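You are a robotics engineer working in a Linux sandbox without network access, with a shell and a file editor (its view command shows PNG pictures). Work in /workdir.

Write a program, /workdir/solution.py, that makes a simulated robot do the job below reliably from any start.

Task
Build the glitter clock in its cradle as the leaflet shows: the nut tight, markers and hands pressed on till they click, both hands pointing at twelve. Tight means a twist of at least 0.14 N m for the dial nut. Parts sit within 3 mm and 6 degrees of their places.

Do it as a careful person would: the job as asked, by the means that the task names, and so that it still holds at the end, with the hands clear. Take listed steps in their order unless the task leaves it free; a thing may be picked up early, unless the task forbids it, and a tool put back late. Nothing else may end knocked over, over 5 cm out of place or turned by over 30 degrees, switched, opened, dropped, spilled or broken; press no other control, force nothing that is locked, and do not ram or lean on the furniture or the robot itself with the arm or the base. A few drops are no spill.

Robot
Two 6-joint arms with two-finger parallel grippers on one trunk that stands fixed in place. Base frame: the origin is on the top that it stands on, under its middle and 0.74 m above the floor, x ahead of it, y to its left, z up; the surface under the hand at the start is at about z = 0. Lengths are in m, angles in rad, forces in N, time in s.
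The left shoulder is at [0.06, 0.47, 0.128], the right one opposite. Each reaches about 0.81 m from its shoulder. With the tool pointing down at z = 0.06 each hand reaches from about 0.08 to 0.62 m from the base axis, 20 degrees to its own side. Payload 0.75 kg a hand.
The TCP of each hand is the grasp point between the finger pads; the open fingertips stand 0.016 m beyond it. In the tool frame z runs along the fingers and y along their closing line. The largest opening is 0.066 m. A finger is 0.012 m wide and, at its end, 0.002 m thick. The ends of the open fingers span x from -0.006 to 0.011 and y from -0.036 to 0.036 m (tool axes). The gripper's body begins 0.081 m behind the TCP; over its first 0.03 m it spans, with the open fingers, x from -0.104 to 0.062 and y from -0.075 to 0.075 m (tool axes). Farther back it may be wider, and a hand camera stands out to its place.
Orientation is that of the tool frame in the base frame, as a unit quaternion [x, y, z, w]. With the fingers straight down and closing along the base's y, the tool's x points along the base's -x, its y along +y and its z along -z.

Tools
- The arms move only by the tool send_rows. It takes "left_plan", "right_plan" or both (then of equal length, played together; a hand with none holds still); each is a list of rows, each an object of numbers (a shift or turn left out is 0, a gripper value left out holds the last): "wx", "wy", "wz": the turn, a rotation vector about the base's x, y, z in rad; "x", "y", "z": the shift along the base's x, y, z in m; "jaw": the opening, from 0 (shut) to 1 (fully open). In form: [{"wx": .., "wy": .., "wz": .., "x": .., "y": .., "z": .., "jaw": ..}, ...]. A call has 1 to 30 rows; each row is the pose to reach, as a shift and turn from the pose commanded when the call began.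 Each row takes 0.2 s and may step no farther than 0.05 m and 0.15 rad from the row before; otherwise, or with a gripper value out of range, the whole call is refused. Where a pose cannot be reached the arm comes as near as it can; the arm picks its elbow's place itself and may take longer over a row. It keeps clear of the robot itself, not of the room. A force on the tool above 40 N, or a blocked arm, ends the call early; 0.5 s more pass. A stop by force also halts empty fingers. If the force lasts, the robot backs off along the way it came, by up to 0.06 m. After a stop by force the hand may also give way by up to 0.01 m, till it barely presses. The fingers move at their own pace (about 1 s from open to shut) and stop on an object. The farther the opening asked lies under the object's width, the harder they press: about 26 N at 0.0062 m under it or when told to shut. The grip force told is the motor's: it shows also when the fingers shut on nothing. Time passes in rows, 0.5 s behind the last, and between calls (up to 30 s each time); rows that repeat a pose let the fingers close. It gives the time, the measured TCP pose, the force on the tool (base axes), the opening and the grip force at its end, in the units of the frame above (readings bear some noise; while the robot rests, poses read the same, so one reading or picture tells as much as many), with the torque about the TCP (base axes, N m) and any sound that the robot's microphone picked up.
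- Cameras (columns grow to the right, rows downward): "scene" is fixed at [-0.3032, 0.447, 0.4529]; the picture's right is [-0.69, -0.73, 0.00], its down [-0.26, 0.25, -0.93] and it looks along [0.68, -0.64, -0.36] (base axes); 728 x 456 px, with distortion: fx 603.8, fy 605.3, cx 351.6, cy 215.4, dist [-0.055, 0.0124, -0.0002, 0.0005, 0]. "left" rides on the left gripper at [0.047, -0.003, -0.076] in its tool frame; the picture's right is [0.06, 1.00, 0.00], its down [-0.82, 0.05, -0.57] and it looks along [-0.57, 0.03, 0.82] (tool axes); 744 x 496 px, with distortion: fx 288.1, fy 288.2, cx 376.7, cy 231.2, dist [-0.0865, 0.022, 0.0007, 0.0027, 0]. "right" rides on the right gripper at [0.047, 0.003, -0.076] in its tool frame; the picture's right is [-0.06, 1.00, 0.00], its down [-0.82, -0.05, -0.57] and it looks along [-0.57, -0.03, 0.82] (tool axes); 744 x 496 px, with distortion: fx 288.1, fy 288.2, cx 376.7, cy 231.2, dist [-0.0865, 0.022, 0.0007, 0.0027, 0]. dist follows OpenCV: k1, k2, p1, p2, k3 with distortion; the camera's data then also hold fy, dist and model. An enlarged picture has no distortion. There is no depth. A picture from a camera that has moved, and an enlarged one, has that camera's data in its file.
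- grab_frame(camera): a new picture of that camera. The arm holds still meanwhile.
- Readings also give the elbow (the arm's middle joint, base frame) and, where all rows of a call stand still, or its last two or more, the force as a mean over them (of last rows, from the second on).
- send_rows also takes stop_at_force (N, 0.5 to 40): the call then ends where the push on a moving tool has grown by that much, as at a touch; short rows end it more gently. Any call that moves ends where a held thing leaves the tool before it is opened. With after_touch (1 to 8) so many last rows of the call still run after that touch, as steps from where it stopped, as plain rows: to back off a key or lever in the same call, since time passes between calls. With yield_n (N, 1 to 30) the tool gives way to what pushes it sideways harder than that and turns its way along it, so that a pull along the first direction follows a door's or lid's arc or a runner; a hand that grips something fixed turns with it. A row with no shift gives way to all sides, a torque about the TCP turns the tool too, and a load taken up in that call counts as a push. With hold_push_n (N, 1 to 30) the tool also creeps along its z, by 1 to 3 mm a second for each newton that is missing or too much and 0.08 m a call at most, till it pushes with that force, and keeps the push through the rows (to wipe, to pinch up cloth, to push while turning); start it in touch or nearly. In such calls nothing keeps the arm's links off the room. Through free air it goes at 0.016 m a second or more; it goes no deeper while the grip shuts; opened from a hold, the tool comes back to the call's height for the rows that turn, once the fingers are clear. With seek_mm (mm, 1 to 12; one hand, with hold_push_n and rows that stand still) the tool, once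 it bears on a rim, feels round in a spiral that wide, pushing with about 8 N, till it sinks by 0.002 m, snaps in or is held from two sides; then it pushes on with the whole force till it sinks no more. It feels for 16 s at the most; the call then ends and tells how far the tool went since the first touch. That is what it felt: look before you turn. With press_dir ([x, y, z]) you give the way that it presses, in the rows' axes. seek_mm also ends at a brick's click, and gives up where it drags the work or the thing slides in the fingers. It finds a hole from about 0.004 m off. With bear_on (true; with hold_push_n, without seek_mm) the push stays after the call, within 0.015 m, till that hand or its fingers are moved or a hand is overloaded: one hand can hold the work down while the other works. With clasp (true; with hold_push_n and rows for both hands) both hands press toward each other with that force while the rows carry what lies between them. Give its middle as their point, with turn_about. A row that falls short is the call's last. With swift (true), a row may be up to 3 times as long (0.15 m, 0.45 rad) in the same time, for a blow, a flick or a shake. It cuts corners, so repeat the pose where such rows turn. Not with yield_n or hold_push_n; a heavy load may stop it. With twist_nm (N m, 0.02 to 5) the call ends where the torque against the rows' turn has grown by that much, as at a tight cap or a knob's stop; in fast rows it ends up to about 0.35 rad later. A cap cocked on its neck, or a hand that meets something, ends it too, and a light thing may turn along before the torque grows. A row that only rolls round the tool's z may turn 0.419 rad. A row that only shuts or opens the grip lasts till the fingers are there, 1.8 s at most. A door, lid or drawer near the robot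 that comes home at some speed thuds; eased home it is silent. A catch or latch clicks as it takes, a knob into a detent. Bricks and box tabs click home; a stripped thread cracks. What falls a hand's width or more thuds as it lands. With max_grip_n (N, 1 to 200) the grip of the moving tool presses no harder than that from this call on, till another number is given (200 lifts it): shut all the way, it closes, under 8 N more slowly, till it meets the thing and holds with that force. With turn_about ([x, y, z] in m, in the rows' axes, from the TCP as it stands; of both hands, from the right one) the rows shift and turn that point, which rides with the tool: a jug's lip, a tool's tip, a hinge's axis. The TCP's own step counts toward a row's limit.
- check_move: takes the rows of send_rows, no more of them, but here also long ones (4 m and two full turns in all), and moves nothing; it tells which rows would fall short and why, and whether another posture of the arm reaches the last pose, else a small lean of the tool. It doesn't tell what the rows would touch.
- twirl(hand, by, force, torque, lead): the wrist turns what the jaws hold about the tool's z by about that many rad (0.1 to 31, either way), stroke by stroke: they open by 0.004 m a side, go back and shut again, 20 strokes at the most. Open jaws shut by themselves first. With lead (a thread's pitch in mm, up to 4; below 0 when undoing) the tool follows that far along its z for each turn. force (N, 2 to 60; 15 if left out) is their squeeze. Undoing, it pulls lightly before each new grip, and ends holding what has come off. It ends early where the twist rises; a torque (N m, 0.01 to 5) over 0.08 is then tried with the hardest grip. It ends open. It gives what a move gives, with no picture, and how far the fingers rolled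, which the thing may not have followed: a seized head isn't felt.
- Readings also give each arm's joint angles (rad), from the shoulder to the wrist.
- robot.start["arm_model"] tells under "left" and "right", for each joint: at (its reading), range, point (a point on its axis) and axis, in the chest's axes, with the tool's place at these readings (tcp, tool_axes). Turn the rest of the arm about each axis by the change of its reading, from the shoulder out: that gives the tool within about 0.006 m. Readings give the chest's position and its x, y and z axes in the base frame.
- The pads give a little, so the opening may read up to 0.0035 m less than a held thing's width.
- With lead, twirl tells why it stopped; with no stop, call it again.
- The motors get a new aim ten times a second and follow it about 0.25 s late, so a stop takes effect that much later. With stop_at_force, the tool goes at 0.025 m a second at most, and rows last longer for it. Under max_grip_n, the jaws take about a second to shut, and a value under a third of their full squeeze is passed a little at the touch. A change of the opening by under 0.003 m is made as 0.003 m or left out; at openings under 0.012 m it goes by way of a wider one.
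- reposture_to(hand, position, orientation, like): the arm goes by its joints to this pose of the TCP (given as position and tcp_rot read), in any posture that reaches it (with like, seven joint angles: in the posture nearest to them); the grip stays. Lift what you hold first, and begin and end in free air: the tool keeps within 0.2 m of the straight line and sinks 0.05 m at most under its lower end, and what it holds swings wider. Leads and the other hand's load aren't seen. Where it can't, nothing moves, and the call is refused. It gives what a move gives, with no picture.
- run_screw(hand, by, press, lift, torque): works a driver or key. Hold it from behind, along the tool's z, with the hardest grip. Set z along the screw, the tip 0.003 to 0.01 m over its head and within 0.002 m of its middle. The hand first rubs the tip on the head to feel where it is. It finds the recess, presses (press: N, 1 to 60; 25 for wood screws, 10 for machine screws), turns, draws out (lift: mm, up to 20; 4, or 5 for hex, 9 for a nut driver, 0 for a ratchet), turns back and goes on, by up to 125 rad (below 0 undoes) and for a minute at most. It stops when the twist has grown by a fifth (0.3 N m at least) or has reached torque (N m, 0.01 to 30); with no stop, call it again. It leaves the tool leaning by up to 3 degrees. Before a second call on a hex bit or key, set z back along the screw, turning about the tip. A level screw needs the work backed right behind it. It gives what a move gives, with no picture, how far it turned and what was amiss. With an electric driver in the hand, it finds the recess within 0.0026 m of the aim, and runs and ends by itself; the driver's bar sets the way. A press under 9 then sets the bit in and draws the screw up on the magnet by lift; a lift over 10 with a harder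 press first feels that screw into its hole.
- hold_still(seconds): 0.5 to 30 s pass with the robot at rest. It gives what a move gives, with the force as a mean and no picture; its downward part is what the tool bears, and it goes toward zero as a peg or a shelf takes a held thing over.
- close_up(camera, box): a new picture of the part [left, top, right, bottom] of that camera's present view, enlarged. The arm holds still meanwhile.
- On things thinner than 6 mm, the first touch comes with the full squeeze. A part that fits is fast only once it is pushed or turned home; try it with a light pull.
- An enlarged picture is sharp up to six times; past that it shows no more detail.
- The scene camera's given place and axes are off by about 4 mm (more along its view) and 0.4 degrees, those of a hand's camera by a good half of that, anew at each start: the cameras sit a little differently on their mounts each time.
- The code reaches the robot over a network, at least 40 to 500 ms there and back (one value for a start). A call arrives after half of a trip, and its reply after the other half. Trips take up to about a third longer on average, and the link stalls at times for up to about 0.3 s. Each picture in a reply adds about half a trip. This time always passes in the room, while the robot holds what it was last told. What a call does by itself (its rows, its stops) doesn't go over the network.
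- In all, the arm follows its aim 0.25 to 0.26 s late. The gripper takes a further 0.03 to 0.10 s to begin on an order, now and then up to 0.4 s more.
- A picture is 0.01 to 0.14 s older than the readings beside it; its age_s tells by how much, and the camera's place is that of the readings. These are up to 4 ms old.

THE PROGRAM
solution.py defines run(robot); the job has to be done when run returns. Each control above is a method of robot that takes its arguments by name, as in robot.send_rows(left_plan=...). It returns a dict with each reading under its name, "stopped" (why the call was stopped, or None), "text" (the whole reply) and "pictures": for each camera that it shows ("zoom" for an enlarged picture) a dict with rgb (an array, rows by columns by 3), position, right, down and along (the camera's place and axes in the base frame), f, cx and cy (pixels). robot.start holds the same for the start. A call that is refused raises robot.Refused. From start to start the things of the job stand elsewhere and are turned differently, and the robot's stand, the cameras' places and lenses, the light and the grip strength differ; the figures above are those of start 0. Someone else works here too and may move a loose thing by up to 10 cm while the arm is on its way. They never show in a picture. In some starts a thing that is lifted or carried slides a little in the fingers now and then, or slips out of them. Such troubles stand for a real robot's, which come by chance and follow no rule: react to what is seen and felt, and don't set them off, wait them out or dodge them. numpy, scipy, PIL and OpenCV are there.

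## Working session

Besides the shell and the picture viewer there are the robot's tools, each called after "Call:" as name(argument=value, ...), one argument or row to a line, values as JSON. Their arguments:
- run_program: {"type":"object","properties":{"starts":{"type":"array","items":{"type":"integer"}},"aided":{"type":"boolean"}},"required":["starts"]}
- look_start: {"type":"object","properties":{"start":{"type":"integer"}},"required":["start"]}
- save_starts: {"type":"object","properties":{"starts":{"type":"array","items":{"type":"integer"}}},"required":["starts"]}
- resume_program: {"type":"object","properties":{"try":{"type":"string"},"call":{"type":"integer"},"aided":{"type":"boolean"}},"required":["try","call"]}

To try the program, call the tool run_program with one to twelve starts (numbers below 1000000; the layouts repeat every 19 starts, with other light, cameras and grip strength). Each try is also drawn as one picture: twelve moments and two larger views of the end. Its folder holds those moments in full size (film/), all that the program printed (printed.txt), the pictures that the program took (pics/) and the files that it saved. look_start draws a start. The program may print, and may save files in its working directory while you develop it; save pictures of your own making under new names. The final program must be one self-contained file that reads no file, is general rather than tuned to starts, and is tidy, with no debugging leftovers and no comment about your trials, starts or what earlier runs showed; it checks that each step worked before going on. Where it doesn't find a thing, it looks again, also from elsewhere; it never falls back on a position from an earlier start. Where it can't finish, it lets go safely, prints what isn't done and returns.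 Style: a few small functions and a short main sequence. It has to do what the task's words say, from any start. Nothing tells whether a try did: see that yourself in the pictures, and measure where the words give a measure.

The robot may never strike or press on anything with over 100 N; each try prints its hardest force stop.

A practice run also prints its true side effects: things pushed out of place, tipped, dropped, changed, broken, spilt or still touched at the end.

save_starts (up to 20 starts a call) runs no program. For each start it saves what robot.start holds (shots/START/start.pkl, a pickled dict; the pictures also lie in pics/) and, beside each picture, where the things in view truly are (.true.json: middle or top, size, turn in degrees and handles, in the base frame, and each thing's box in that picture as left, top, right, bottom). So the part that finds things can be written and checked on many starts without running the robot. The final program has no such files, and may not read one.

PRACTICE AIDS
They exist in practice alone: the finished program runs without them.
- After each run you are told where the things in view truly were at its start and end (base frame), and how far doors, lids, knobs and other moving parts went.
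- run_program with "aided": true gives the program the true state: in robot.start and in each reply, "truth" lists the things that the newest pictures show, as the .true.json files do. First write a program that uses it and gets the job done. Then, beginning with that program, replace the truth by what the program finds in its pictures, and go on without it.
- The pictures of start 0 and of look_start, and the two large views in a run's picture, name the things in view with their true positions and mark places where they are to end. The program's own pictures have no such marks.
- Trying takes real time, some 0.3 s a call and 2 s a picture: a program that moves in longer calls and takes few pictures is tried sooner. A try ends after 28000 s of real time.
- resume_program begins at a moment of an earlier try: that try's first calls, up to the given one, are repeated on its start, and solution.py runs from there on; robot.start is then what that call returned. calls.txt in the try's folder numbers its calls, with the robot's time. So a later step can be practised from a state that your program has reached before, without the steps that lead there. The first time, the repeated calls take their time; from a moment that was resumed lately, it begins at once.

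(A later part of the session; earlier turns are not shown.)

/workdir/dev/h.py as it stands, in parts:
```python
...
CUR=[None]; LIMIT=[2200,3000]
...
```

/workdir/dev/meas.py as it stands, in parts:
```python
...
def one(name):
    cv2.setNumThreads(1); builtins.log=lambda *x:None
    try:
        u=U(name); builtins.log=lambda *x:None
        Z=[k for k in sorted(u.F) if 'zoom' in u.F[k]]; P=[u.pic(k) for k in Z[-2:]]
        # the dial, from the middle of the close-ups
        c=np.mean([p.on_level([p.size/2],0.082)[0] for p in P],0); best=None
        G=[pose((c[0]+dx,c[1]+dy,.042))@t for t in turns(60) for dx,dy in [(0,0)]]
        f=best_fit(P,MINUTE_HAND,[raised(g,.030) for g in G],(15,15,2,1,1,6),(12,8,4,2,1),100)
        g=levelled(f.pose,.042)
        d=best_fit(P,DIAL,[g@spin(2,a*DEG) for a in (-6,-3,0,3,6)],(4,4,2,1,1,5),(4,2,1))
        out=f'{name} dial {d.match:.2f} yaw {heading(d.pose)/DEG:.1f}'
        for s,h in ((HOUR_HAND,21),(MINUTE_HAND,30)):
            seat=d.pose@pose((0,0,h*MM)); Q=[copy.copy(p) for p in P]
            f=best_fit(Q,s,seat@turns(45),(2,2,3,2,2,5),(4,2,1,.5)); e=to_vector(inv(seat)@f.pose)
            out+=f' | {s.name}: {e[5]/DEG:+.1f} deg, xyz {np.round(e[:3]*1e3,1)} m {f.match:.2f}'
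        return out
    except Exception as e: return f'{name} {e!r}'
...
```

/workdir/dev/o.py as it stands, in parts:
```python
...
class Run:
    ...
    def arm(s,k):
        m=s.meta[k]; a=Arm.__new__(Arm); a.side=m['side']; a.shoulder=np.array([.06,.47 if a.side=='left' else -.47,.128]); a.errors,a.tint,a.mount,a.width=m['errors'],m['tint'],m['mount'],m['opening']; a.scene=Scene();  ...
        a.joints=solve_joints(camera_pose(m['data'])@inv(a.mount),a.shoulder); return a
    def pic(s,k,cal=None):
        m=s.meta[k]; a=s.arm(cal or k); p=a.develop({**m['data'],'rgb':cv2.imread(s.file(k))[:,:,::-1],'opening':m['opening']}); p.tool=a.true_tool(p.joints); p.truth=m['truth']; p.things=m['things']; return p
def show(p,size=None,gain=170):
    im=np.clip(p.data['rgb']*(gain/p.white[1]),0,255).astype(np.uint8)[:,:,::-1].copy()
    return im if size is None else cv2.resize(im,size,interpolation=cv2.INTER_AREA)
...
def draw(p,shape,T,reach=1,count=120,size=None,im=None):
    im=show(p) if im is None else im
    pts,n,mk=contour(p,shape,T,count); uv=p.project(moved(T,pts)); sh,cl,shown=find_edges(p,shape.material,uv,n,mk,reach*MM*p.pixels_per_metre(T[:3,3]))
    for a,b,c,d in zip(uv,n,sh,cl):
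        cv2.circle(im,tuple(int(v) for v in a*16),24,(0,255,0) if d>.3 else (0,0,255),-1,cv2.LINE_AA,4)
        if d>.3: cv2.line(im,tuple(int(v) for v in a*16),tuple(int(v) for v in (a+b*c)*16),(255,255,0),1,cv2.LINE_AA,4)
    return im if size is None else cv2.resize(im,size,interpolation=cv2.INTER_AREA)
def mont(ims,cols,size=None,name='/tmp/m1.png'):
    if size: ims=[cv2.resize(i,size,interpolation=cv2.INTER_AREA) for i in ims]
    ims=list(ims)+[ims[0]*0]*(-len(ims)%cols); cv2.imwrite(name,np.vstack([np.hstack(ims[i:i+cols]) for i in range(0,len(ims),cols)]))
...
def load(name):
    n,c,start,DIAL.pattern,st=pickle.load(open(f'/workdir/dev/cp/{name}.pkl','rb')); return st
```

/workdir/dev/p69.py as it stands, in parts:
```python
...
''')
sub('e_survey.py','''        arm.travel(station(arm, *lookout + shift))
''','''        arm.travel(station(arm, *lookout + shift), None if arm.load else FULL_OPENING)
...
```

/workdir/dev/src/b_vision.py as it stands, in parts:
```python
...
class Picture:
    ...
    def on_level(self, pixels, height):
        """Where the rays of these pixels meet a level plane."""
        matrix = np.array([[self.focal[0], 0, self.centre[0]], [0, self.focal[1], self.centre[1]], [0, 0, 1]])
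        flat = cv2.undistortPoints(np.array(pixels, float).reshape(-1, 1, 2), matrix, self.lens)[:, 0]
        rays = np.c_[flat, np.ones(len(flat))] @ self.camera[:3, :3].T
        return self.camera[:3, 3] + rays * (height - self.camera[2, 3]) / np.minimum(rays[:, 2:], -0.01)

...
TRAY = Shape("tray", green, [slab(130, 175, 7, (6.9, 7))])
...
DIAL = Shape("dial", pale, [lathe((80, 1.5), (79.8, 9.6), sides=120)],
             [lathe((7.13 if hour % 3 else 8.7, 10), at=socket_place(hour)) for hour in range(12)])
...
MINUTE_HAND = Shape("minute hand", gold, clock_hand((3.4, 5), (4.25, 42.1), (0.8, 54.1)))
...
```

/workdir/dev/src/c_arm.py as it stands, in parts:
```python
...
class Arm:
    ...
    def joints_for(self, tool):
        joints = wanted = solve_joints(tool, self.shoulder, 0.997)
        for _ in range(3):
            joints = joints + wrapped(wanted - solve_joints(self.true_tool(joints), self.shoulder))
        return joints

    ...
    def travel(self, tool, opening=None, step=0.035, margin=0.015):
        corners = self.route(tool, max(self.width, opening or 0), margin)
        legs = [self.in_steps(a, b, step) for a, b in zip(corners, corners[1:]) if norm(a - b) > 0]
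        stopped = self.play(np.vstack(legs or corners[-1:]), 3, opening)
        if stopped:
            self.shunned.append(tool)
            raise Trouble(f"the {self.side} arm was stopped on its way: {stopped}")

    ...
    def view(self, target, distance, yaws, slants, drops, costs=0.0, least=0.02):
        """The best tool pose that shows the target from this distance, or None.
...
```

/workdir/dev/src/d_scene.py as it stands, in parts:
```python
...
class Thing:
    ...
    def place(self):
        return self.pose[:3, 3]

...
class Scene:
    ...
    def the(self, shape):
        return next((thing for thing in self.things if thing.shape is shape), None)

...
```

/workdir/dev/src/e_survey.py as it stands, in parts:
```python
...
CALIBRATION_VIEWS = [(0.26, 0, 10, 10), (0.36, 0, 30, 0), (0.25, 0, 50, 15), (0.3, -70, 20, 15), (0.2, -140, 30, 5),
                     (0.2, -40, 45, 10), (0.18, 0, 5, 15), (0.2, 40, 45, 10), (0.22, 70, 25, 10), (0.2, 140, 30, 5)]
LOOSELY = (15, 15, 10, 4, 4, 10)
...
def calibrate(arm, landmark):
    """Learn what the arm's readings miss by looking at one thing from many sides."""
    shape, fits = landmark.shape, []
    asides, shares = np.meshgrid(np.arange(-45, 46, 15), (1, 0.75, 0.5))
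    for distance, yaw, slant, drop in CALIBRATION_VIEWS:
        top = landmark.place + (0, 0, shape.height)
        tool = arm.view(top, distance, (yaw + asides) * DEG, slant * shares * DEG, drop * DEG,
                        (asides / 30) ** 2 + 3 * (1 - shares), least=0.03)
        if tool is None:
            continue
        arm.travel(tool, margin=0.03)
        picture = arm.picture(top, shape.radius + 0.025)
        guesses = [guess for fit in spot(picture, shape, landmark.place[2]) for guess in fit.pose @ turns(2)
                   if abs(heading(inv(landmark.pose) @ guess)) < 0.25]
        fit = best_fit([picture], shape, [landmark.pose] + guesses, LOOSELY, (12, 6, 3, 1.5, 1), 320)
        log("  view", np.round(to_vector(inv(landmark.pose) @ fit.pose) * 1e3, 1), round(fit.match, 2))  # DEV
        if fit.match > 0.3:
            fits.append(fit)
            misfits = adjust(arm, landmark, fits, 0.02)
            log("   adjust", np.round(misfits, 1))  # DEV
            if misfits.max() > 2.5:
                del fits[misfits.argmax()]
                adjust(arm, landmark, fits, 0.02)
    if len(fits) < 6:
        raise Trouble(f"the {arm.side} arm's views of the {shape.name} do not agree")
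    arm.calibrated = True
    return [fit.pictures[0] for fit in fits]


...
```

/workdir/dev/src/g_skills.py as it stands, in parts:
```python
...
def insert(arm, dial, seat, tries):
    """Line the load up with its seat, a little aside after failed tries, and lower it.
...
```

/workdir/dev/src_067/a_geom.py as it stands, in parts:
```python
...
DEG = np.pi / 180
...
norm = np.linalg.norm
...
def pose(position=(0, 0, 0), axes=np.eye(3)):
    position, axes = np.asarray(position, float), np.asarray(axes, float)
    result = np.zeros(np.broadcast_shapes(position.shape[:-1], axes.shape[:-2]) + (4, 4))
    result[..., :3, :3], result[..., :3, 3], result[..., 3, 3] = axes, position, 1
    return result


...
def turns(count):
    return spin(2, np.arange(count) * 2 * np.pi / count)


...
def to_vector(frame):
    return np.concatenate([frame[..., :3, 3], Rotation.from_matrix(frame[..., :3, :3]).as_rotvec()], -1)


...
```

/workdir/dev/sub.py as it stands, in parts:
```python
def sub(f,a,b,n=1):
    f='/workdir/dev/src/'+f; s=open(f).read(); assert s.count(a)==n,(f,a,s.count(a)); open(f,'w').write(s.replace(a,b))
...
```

```bash
cd /workdir/dev; python3 - <<'EOF'
s=open('meas.py').read()
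s=s.replace("G=[pose((c[0]+dx,c[1]+dy,.042))@t for t in turns(60) for dx,dy in [(0,0)]]","G=[pose((c[0],c[1],.042))@t@pose(-MINUTE_HAND.middle*(1,1,0)) for t in turns(60)]")
s=s.replace("p.on_level([p.size/2],0.082)","p.on_level([p.size/2],0.0845)")
s=s.replace("        return out","        mont([draw(p,MINUTE_HAND,f.pose) for p in P],2,(600,500),f'/tmp/e_{name}.png'); return out+f' n={Z[-2:]}'")
open('meas.py','w').write(s)
EOF
time python3 meas.py 071
```

```text
071_start72 dial 0.74 yaw -18.1 | hour hand: -0.4 deg, xyz [0.  0.4 0.7] m 0.18 | minute hand: -0.0 deg, xyz [ 0.2  0.2 -0.1] m 0.51 n=[1176, 1179]
071_start73 dial 0.64 yaw -56.6 | hour hand: -0.3 deg, xyz [-0.2  0.3  0.3] m 0.27 | minute hand: +0.4 deg, xyz [-0.1 -0.  -0.3] m 0.52 n=[1011, 1013]
071_start74 dial 0.79 yaw 77.9 | hour hand: +1.3 deg, xyz [ 0.1  0.1 -0. ] m 0.17 | minute hand: +1.1 deg, xyz [ 0.1  0.1 -0.5] m 0.58 n=[1162, 1164]
071_start75 dial 0.71 yaw -77.9 | hour hand: -0.1 deg, xyz [ 0.1 -0.   0.3] m 0.24 | minute hand: +0.4 deg, xyz [ 0.1 -0.  -0.3] m 0.57 n=[1201, 1203]
071_start76 dial 0.78 yaw -179.5 | hour hand: +0.1 deg, xyz [0.3 0.2 0.5] m 0.18 | minute hand: -0.1 deg, xyz [ 0.2  0.2 -0.5] m 0.58 n=[1261, 1263]
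071_start77 dial 0.72 yaw -12.4 | hour hand: +0.3 deg, xyz [-0.2  0.2  0.5] m 0.20 | minute hand: +0.4 deg, xyz [-0.2  0.2 -0.2] m 0.51 n=[1337, 1339]
071_start78 dial 0.75 yaw 164.1 | hour hand: +0.4 deg, xyz [-0.   0.3  0.1] m 0.22 | minute hand: +0.0 deg, xyz [-0.1  0.1 -0.5] m 0.63 n=[1030, 1032]
071_start79 dial 0.69 yaw -90.7 | hour hand: -1.5 deg, xyz [ 0.1 -0.4  0.2] m 0.22 | minute hand: +1.8 deg, xyz [ 0.2 -0.5 -0.3] m 0.57 n=[1010, 1012]
071_start80 dial 0.69 yaw -105.1 | hour hand: -0.4 deg, xyz [-0.3 -0.2  0.1] m 0.17 | minute hand: -0.5 deg, xyz [-0.3 -0.3 -0.4] m 0.49 n=[1048, 1050]
071_start81 dial 0.68 yaw -93.0 | hour hand: +0.5 deg, xyz [0.5 0.3 0.9] m 0.22 | minute hand: +0.1 deg, xyz [ 0.2  0.  -0.3] m 0.57 n=[1010, 1012]
071_start82 dial 0.62 yaw -91.9 | hour hand: -0.3 deg, xyz [0.2 0.  0.1] m 0.16 | minute hand: +0.4 deg, xyz [ 0.2 -0.1 -0.4] m 0.50 n=[921, 923]
071_start83 dial 0.70 yaw -91.4 | hour hand: -0.9 deg, xyz [ 0.2 -0.   0.2] m 0.22 | minute hand: -0.3 deg, xyz [ 0.2 -0.1 -0.3] m 0.55 n=[1189, 1191]
real	1m35.724s
user	3m3.515s
sys	0m1.570s
```

```bash
cd /workdir/dev; cat s.sh; ls /workdir/runs/070_start50; grep -n -E "TROUBLE|STEP|view|adjust|offset|MOVED|traced|DROP" /workdir/runs/070_start50/log.txt | cut -c1-200 | head -80
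```

```text
#!/bin/bash
# brief log summary of runs
for d in /workdir/runs/$1*; do echo "== $d"; grep -v "^  pic " $d/log.txt | grep -E "${2:-TROUBLE|FAILED|FINISHED|Error|MOVED|REACH|\] stopped.*(force|blocked|left)|thud|crack|examined unknown|pointing}" | cut -c1-200; grep STEP $d/log.txt | tail -1; done
calls.txt
film
film.png
log.txt
meta.pkl
pics
printed.txt
solution.py
1:STEP finding the parts 0 t 0.0 call 0
25:STEP the movement 0 t 83.8 call 39
43:INDUCED DROP movement [355.4 -313.5  98.7]
44:TROUBLE the movement the movement has slipped out of the fingers
53:STEP the movement 1 t 170.5 call 81
57:  traced [289.9 -300.6  -2.5 215.1 -254.4 1591.1] 0.04
58:TROUBLE the movement the movement cannot be made out
74:TROUBLE the movement the left arm's views of the tray do not agree
83:STEP the movement 3 t 286.9 call 137
87:  traced [307.7 -319.3  19.3  22.2 427.1 -2629.3] 0.05
88:TROUBLE the movement the movement cannot be made out
97:STEP the movement 4 t 333.9 call 159
101:  traced [314.6 -323.7  23.3 -24.7 337.6 921.9] 0.02
102:TROUBLE the movement the movement cannot be made out
120:TROUBLE the movement the left arm's views of the tray do not agree
129:STEP the movement 6 t 470.0 call 220
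133:  traced [299.8 -299.2  -2.6 425.7 -62.8 2294.4] 0.03
134:TROUBLE the movement the movement cannot be made out
143:STEP the movement 7 t 518.0 call 242
147:  traced [299.3 -301.3  -0.7 370.9 -81.6 2205.4] 0.03
148:TROUBLE the movement the movement cannot be made out
164:TROUBLE the movement the left arm's views of the tray do not agree
```

```bash
cd /workdir/dev; cat x3.py h.py full_stub.py
```

```text
"""dev: induced mishaps"""
from x2 import *
import c_arm
START=int(os.getcwd().split('start')[-1]) if 'start' in os.getcwd() else 0
DROPS=[]  # [kind, travel number, fraction]
_travel=Arm.travel
def travel(self,tool,opening=None,step=0.035,margin=0.015):
    for d in DROPS:
        if self.load and self.load.shape is d[0]:
            d[1]-=1
            if d[1]==0:
                corners=self.route(tool,self.width,margin); P=np.vstack([self.in_steps(a,b,0.015) for a,b in zip(corners,corners[1:]) if norm(a-b)>0])
                n=max(int(len(P)*d[2]),1); load=self.load; self.load=None
                self.play(P[:n],0); self.play(P[n-1:n+2],0,self.width+0.012); self.play(self.joints[None],3,0); self.load=load
                log('INDUCED DROP',d[0].name,self.tool[:3,3]*1e3); self.note(self.reply)
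    return _travel(self,tool,opening,step,margin)
Arm.travel=travel
def spoil(R,kind,mode):
    work_with(R); t=find(R,kind)
    if norm(t.place-R.shoulder)>.5: bring_nearer(R,t); work_with(R); t=find(R,kind)
    if mode=='over':
        t.shape=OVERTURNED[HANDS.index(kind)]; bring_nearer(R,t)
    else:
        goals,costs=free_places(R,R,t,kind); goals=(pose((0,0,.016))@goals[:,None]@spin(0,np.array([80,88])*DEG)[:,None][0]@spin(2,np.array([-25,25])*DEG)); 
        m=plan(R,t,goals.reshape(-1,4,4),np.repeat(costs,2),(-50,-40,40,50))
        if m: take(R,t,m.grasp); set_down(R,m.grasp,m.goal)
    log('SPOILED',kind.name,mode)
"""dev harness: logging, call counting, checkpoints"""
import os; os.environ["OMP_NUM_THREADS"]=os.environ["OPENBLAS_NUM_THREADS"]="1"
import sys,builtins,pickle,copyreg,glob,os,time
sys.path.insert(0,'/workdir/dev/src')
import numpy as np
np.set_printoptions(precision=4,suppress=True,linewidth=170)
_f=[None]
def log(*a):
    if _f[0] is None: _f[0]=open('log.txt','a')
    print(*a,file=_f[0],flush=True)
builtins.log=log
import b_vision
def _shape(name):
    for m in list(sys.modules.values()):
        if getattr(m,'__file__',None) and '/dev/src/' in m.__file__:
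            for v in list(vars(m).values())+b_vision.TOPPLED:
                if isinstance(v,b_vision.Shape) and v.name==name: return v
    raise KeyError(name)
def _new(d):
    s=b_vision.Shape.__new__(b_vision.Shape); s.__dict__.update(d); s.kind=s; return s
copyreg.pickle(b_vision.Shape,lambda s:(_new,({k:v for k,v in vars(s).items() if k!='kind'},)) if s.name=='unknown' else (_shape,(s.name,)))
def _robot(): return CUR[0]
CUR=[None]; LIMIT=[2200,3000]
class Counted:
    def __init__(s,r): s.r=r; s.start=r.start; s.Refused=r.Refused; s.n=0; s.t=r.start['t']; s.truth={}; s.last=r.start; CUR[0]=s; s.t0=time.time(); s.k=0
    def __reduce__(s): return (_robot,())
    def __getattr__(s,name):
        def f(**k):
            s.k+=1
            if s.k>LIMIT[0] or time.time()-s.t0>LIMIT[1]: log('WATCHDOG',s.k,time.time()-s.t0); raise SystemExit
            out=getattr(s.r,name)(**k); s.n+=1
            if out.get('truth'): s.truth=out['truth']
            if 't' in out and 'right_position' in out: s.t=out['t']; s.last=out
            if out.get('stopped') or 'sound' in out.get('text','') or 'hear' in out.get('text',''): log(f'  [{s.n} {name}]',out.get('stopped'),[l for l in out['text'].split('\n') if 'sound' in l or 'hear' in l])
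            if 'out of reach' in out.get('text',''): log(f'  [{s.n} {name}] REACH',[l[-130:] for l in out['text'].split('\n') if 'out of reach' in l])
            return out
        return f
def checkpoint(robot,name,state):
    r=robot.hold_still(seconds=0.5); key=np.r_[r['t']/100,r['right_position'],r['left_position']]
    fn=f"/workdir/dev/cp/{os.path.basename(os.getcwd())}_{name}"
    np.save(fn+'.npy',key); pickle.dump((name,robot.n,robot.start,b_vision.DIAL.pattern,state),open(fn+'.pkl','wb'))
    log('CHECKPOINT',name,'call',robot.n,'t',r['t'])
def restore(robot):
    r=robot.start; key=np.r_[r['t']/100,r['right_position'],r['left_position']]
    fn=min(glob.glob('/workdir/dev/cp/*.npy'),key=lambda f:np.abs(np.load(f)-key).sum()); 
    name,robot.n,robot.start,b_vision.DIAL.pattern,state=pickle.load(open(fn[:-4]+'.pkl','rb'))
    log('RESTORED',fn,np.abs(np.load(fn)-key).sum()); return name,state,r
_k=[0]
def log_picture(arm,data):
    _k[0]+=1; log(f'  pic {_k[0]} call {arm.robot.n} t {arm.robot.t}')
    with open('meta.pkl','ab') as f: pickle.dump(dict(k=_k[0],side=arm.side,opening=arm.width,errors=arm.errors,tint=arm.tint,mount=arm.mount,data={k:v for k,v in data.items() if k!='rgb'},truth=arm.robot.truth,things=[(t.shape.name,t.pose) for t in arm.scene.things],pattern=b_vision.DIAL.pattern if _k[0]%50==1 else None),f)
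builtins.log_picture=log_picture

def log_move(arm,start,postures,lead):
    with open('moves.pkl','ab') as f: pickle.dump(dict(side=arm.side,start=start,postures=postures,lead=lead,end=arm.joints,load=arm.load and arm.load.name,n=arm.robot.n),f)
builtins.log_move=log_move
import sys; sys.path.insert(0,'/workdir/dev')
from x2 import *
cv2.setNumThreads(1); LIMIT[:]=2600,4000; quiet('settle')
def run(robot):
    robot,st,R,L=begin(robot); go(robot,st,R)
```

```bash
cd /workdir/dev; sed -n 53,76p /workdir/runs/070_start50/log.txt | cut -c1-200; cat x2.py; python3 o.py 070_start50 4 420 $(sed -n 58,74p /workdir/runs/070_start50/log.txt | grep "pic " | awk '{print $2}')
```

```text
STEP the movement 1 t 170.5 call 81
  pic 37 call 83 t 180.0
  pic 38 call 85 t 184.2
  pic 39 call 87 t 188.5
  traced [289.9 -300.6  -2.5 215.1 -254.4 1591.1] 0.04
TROUBLE the movement the movement cannot be made out
  pic 40 call 89 t 196.4
  pic 41 call 91 t 199.2
  pic 42 call 93 t 202.8
  pic 43 call 95 t 205.7
  pic 44 call 97 t 208.7
  pic 45 call 99 t 212.3
  pic 46 call 101 t 215.1
  pic 47 call 103 t 217.9
  pic 48 call 106 t 231.7
  pic 49 call 108 t 234.5
  pic 50 call 110 t 237.7
  pic 51 call 112 t 241.1
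  pic 52 call 114 t 244.3
  pic 53 call 116 t 247.4
  pic 54 call 118 t 251.9
TROUBLE the movement the left arm's views of the tray do not agree
  pic 55 call 123 t 265.4
  pic 56 call 125 t 268.1
"""dev main: the job with a checkpoint after each step; resumes from the checkpoint it is started at"""
import sys; sys.path.insert(0,'/workdir/dev')
from h import *
import h_job
from h_job import *
del log
import builtins,traceback
_l=builtins.log
def quiet(*tags): builtins.log=lambda *a: None if str(a[0]).strip().startswith(tags) else _l(*a)
np.set_printoptions(linewidth=200,formatter={'float':lambda v:f'{v:5.1f}'})
def T(robot,names=('adle',' nut','dial','ment')):
    robot.grab_frame(camera='right'); log('      TRUTH',[(x['name'][-6:],x['centre'],x['yaw'],x['tilt']) for x in robot.truth if x['name'][-4:] in names])
def begin(robot):
    robot=Counted(robot)
    if robot.start['t']>1:
        name,st,r=restore(robot); R,L=st['R'],st['L']
        for a in(L,R):
            for k,v in dict(aimed=a.joints,snapped=False,shunned=[],rounds=0,held_width=0).items(): a.__dict__.setdefault(k,v)
            a.note(r)
        for t in R.scene.things: t.__dict__.setdefault('setbacks',0); t.__dict__.setdefault('askew',False); t.__dict__.setdefault('turned',0)
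        R.scene.__dict__.setdefault('missing',None)
    else:
        scene=Scene(); R,L=Arm(robot,'right',scene),Arm(robot,'left',scene); st=dict(R=R,L=L,done=0)
    R.partner,L.partner=L,R
    return robot,st,R,L
def go(robot,st,R,steps=None):
    for i in steps or range(st['done'],len(STEPS)):
        t0=time.process_time()
        try: ok=attempt(R,*STEPS[i])
        except Exception: log(traceback.format_exc()); raise
        log('  cpu',round(time.process_time()-t0,1))
        if not ok: log('FAILED',STEPS[i][0]); attempt(R,'clear',withdraw); return
        st['done']=i+1; checkpoint(robot,f's{i:02d}',st)
    attempt(R,'clear',withdraw); log('FINISHED',robot.t,robot.n)
```

```bash
cd /workdir/dev; ls cp | grep s00.pkl | tr '\n' ' '; cat > lv.py <<'EOF'
from o import *
import h; h.CUR[0]=None
asides, shares = np.meshgrid(np.arange(-45, 46, 15), (1, 0.75, 0.5))
seen=set()
for f in sorted(glob.glob('cp/*_s00.pkl'))[::-1]:
    S=int(f.split('start')[1].split('_')[0])
    if S%19 in seen: continue
    try: st=load(os.path.basename(f)[:-4])
    except Exception as e: continue
    seen.add(S%19); L=st['L']; L.__dict__.setdefault('shunned',[]); t=L.scene.the(TRAY); top=t.place+(0,0,TRAY.height)
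    ok=[L.view(top,d,(y+asides)*DEG,s*shares*DEG,dr*DEG,(asides/30)**2+3*(1-shares),least=.03) is not None for d,y,s,dr in CALIBRATION_VIEWS]
    print(S%19,f,np.round(t.place*1e3),''.join('x' if o else '.' for o in ok),round(norm(t.place[:2]-L.shoulder[:2]),3))
EOF
python3 lv.py | sort -n
```

```text
041_start1_s00.pkl 041_start2_s00.pkl 041_start3_s00.pkl 041_start4_s00.pkl 044_start10_s00.pkl 044_start2_s00.pkl 044_start3_s00.pkl 044_start5_s00.pkl 044_start6_s00.pkl 044_start7_s00.pkl 044_start8_s00.pkl 044_start9_s00.pkl 048_start11_s00.pkl 048_start12_s00.pkl 048_start13_s00.pkl 048_start14_s00.pkl 048_start2_s00.pkl 048_start3_s00.pkl 048_start5_s00.pkl 048_start6_s00.pkl 049_start15_s00.pkl 049_start16_s00.pkl 049_start17_s00.pkl 049_start18_s00.pkl 051_start19_s00.pkl 051_start21_s00.pkl 051_start22_s00.pkl 051_start23_s00.pkl 054_start19_s00.pkl 054_start21_s00.pkl 054_start23_s00.pkl 054_start24_s00.pkl 054_start25_s00.pkl 054_start26_s00.pkl 054_start27_s00.pkl 054_start28_s00.pkl 064_start29_s00.pkl 064_start33_s00.pkl 064_start34_s00.pkl 064_start35_s00.pkl 064_start36_s00.pkl 064_start37_s00.pkl 064_start38_s00.pkl 064_start39_s00.pkl 065_start29_s00.pkl 065_start36_s00.pkl 065_start38_s00.pkl 065_start39_s00.pkl 066_start40_s00.pkl 066_start41_s00.pkl 066_start42_s00.pkl 066_start43_s00.pkl 066_start44_s00.pkl 066_start45_s00.pkl 066_start46_s00.pkl 066_start47_s00.pkl 066_start48_s00.pkl 066_start49_s00.pkl 066_start55_s00.pkl 066_start58_s00.pkl 067_start38_s00.pkl 067_start41_s00.pkl 067_start42_s00.pkl 067_start44_s00.pkl 067_start45_s00.pkl 067_start47_s00.pkl 067_start48_s00.pkl 067_start49_s00.pkl 068_start41_s00.pkl 068_start42_s00.pkl 068_start44_s00.pkl 068_start48_s00.pkl 070_start46_s00.pkl 070_start50_s00.pkl 070_start51_s00.pkl 070_start52_s00.pkl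 070_start53_s00.pkl 070_start54_s00.pkl 070_start57_s00.pkl 070_start65_s00.pkl 0 cp/070_start57_s00.pkl [312.  12.   0.] .xxxxx.xxx 0.523
1 cp/066_start58_s00.pkl [294.  17.   0.] .xxxxx.xxx 0.51
2 cp/066_start40_s00.pkl [268. -45.   0.] .xxxxx.xxx 0.555
3 cp/068_start41_s00.pkl [249. -29.   0.] .xxxxx.xxx 0.533
4 cp/068_start42_s00.pkl [305.  14.   0.] .xxxxx.xxx 0.518
5 cp/066_start43_s00.pkl [305.  18.   0.] .xxxxx.xxx 0.514
6 cp/068_start44_s00.pkl [221. -10.   0.] .xxxxx.xxx 0.506
7 cp/067_start45_s00.pkl [319.   6.   0.] .xxxxx.xxx 0.532
8 cp/070_start65_s00.pkl [304.   9.   0.] .xxxxx.xxx 0.522
9 cp/067_start47_s00.pkl [319.   6.   0.] .xxxxx.xxx 0.531
10 cp/068_start48_s00.pkl [197.  14.   0.] xxxxxxxxxx 0.476
11 cp/067_start49_s00.pkl [322.   5.   0.] .xxxxx.xxx 0.534
12 cp/070_start50_s00.pkl [316. -94.   0.] .xx..x.x.. 0.619
13 cp/070_start51_s00.pkl [176. -17.   0.] .xxxxx.xxx 0.501
14 cp/070_start52_s00.pkl [310.   7.   0.] .xxxxx.xxx 0.526
15 cp/070_start53_s00.pkl [294.  24.   0.] .xxxxx.xxx 0.504
16 cp/070_start54_s00.pkl [260.   7.   0.] .xxxxx.xxx 0.504
17 cp/066_start55_s00.pkl [322.   3.   0.] .xxxxx.xxx 0.536
18 cp/064_start37_s00.pkl [313.   7.   0.] .xxxxx.xxx 0.528
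```

```bash
cd /workdir/dev; cat > lv2.py <<'EOF'
from o import *
asides, shares = np.meshgrid(np.arange(-45, 46, 15), (1, 0.75, 0.5))
st=load('070_start50_s00'); L=st['L']; t=L.scene.the(TRAY)
V=CALIBRATION_VIEWS+[(0.3,-25,50,0),(0.3,25,50,0),(0.24,0,45,-10),(0.4,0,45,15),(0.22,-20,55,20),(0.22,20,55,20),(0.35,-30,45,20),(0.35,30,45,20)]
for dy in (0,-.04,-.08):
    top=t.place+(0,dy,TRAY.height)
    T=[L.view(top,d,(y+asides)*DEG,s*shares*DEG,dr*DEG,(asides/30)**2+3*(1-shares),least=.03) for d,y,s,dr in V]
    print(dy,''.join('x' if o is not None else '.' for o in T))
    if dy==0:
        for v,o in zip(V,T):
            if o is not None: print(v,np.round(L.joints_for(o),2))
seen=set()
for f in sorted(glob.glob('cp/*_s00.pkl'))[::-1]:
    S=int(f.split('start')[1].split('_')[0])
    if S%19 in seen: continue
    st=load(os.path.basename(f)[:-4]); seen.add(S%19); R=st['R']; R.__dict__.setdefault('shunned',[]); t=R.scene.the(DIAL); top=t.place+(0,0,DIAL.height); R.scene.things=[t]
    print(S%19,''.join('x' if R.view(top,d,(y+asides)*DEG,s*shares*DEG,dr*DEG,(asides/30)**2+3*(1-shares),least=.03) is not None else '.' for d,y,s,dr in V))
EOF
python3 lv2.py
```

```text
0 .xx..x.x..xxxxxxxx
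(0.36, 0, 30, 0) [-1.14  0.56 -0.85  0.    1.95  0.  ]
(0.25, 0, 50, 15) [-1.14  0.7  -0.7   0.    1.78  0.  ]
(0.2, -40, 45, 10) [-1.07  0.7  -0.55 -0.    1.42  0.51]
(0.2, 40, 45, 10) [-1.25  0.76 -0.66  0.    1.47 -0.81]
(0.3, -25, 50, 0) [-0.93  0.28 -0.06 -0.17  1.14  0.71]
(0.3, 25, 50, 0) [-1.36  0.28 -0.05  0.17  1.14 -0.7 ]
(0.24, 0, 45, -10) [-1.14  0.36 -0.09 -0.    0.96  0.  ]
(0.4, 0, 45, 15) [-1.14  0.12 -0.08  0.    1.62  0.  ]
(0.22, -20, 55, 20) [-1.2   0.8  -0.75 -0.11  1.74 -0.49]
(0.22, 20, 55, 20) [-1.19  0.78 -0.72 -0.09  1.73 -0.39]
(0.35, -30, 45, 20) [-0.95  0.41 -0.37  0.12  1.66  0.72]
(0.35, 30, 45, 20) [-1.33  0.4  -0.36 -0.11  1.66 -0.72]
-0.04 ..x..x.x..xxxxxxxx
-0.08 ..x.......xxxxxxxx
8 xxxxxxxxxxxxxxxxxx
0 xxxxxxxxxxxxxxxxxx
16 xxxxxxxxxxxxxxxxxx
15 xxxxxxxxxxxxxxxxxx
14 xxxxxxxxxxxxxxxxxx
13 xxxxxxxxxxxxxxxxxx
12 xxxxxxxxxxxxxxxxxx
10 xxxxxxxxxxxxxxxxxx
6 xxxxxxxxxxxxxxxxxx
4 xxxxxxxxxxxxxxxxxx
3 xxxxxxxxxxxxxxxxxx
11 xxxxxxxxxxxxxxxxxx
9 xxxxxxxxxxxxxxxxxx
7 xxxxxxxxxxxxxxxxxx
1 xxxxxxxxxxxxxxxxxx
17 xxxxxxxxxxxxxxxxxx
5 xxxxxxxxxxxxxxxxxx
2 xxxxxxxxxxxxxxxxxx
18 xxxxxxxxxxxxxxxxxx
```

```bash
cd /workdir/dev; cp -r src src_071; python3 - <<'EOF'
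from sub import *
sub('e_survey.py','''                     (0.2, -40, 45, 10), (0.18, 0, 5, 15), (0.2, 40, 45, 10), (0.22, 70, 25, 10), (0.2, 140, 30, 5)]''',
'''                     (0.2, -40, 45, 10), (0.18, 0, 5, 15), (0.2, 40, 45, 10), (0.22, 70, 25, 10), (0.2, 140, 30, 5),
                     (0.3, -25, 50, 0), (0.3, 25, 50, 0), (0.24, 0, 45, -10), (0.4, 0, 45, 15), (0.22, -20, 55, 20),
                     (0.22, 20, 55, 20), (0.35, -30, 45, 20), (0.35, 30, 45, 20)]''')
sub('e_survey.py','''        if tool is None:
            continue
        arm.travel(tool, margin=0.03)''','''        if tool is None or len(fits) == 10:
            continue
        arm.travel(tool, margin=0.03)''')
EOF
grep -n -B4 "traced" /workdir/runs/070_start5[0-7]/log.txt /workdir/runs/068_start44/log.txt | grep -E "traced|pic" | awk '/pic/{p=$3} /traced/{print $1,p,$0}' | cut -c1-170 | awk '{$3="";print}' ; python3 - <<'EOF'
import sys; sys.path.insert(0,'/workdir/dev')
from o import *
ims=[]
for n,ks in (('070_start50',(37,38,39)),):
    r=Run(n)
    ims+=[show(r.pic(k)) for k in ks]
mont(ims,3,(540,450))
EOF
```

```text
/workdir/runs/070_start50/log.txt:57: 39  traced [289.9 -300.6 -2.5 215.1 -254.4 1591.1] 0.04
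/workdir/runs/070_start50/log.txt:87: 65  traced [307.7 -319.3 19.3 22.2 427.1 -2629.3] 0.05
/workdir/runs/070_start50/log.txt:101: 76  traced [314.6 -323.7 23.3 -24.7 337.6 921.9] 0.02
/workdir/runs/070_start50/log.txt:133: 104  traced [299.8 -299.2 -2.6 425.7 -62.8 2294.4] 0.03
/workdir/runs/070_start50/log.txt:147: 115  traced [299.3 -301.3 -0.7 370.9 -81.6 2205.4] 0.03
/workdir/runs/070_start51/log.txt:57: 39  traced [228.6 -106.0 -1.8 294.5 148.1 -1499.4] 0.07
/workdir/runs/070_start51/log.txt:87: 64  traced [234.9 -109.9 -1.9 -220.0 -355.0 2059.8] 0.07
/workdir/runs/070_start51/log.txt:101: 75  traced [231.2 -108.9 -0.3 -88.7 -439.5 3065.2] 0.06
/workdir/runs/070_start51/log.txt:115: 86  traced [232.3 -110.7 -2.0 279.4 -298.0 -963.8] 0.06
/workdir/runs/070_start51/log.txt:132: 100  traced [235.6 -117.6 -2.9 187.9 -419.1 -2063.9] 0.07
/workdir/runs/070_start51/log.txt:146: 111  traced [224.6 -110.3 -2.1 -376.9 172.9 -2937.8] 0.07
/workdir/runs/070_start51/log.txt:160: 122  traced [228.2 -116.6 9.8 246.1 -120.5 808.0] 0.07
/workdir/runs/070_start51/log.txt:177: 136  traced [236.3 -118.9 -3.2 -338.7 -187.3 1008.3] 0.07
/workdir/runs/070_start54/log.txt:93: 66  traced [215.7 -158.5 1.2 -4.2 8.0 -2646.9] 0.66
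/workdir/runs/070_start57/log.txt:57: 39  traced [274.7 -165.2 -0.4 12.7 3.2 2675.8] 0.58
/workdir/runs/068_start44/log.txt:137: 67  traced [217.2 -544.7 -3.2 408.4 -177.0 2310.4] 0.04
/workdir/runs/068_start44/log.txt:151: 78  traced [301.5 -157.1 45.1 416.2 53.5 -2224.5] 0.01
/workdir/runs/068_start44/log.txt:165: 89  traced [301.6 -168.2 49.4 286.1 -307.6 -2431.9] 0.01
/workdir/runs/068_start44/log.txt:182: 103  traced [304.0 -161.3 49.5 439.4 130.8 -2633.2] 0.02
```

```bash
cd /workdir/dev; python3 - <<'EOF'
import sys; sys.path.insert(0,'/workdir/dev')
from o import *
ims=[]
for n,ks in (('070_start50',(37,38,39)),('070_start51',(37,38,39)),('068_start44',(65,66,67))):
    r=Run(n)
    ims+=[show(r.pic(k)) for k in ks]
    print(n,[(t['name'],t['centre'],t.get('tilt'),t.get('yaw')) for k in ks for t in r.meta[k]['truth'] if 'movement' in t['name']][:1],[np.round(to_vector(p)*1e3) for nme,p in r.meta[ks[0]]['things'] if nme=='movement'])
mont(ims,3,(480,400))
EOF
```

```text
070_start50 [('clock movement', [0.266, -0.267, 0.016], 129, -52.0)] [array([ 355., -314.,    0.,    0.,    0., 3056.])]
070_start51 [('clock movement', [0.261, -0.076, 0.022], 139, 116.0)] [array([  275.,  -183.,     0.,     0.,     0., -1508.])]
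068_start44 [('clock movement', [0.192, -0.528, 0.016], 137, 78.0)] [array([  303.,  -482.,     0.,    -0.,    -0., -1626.])]
```

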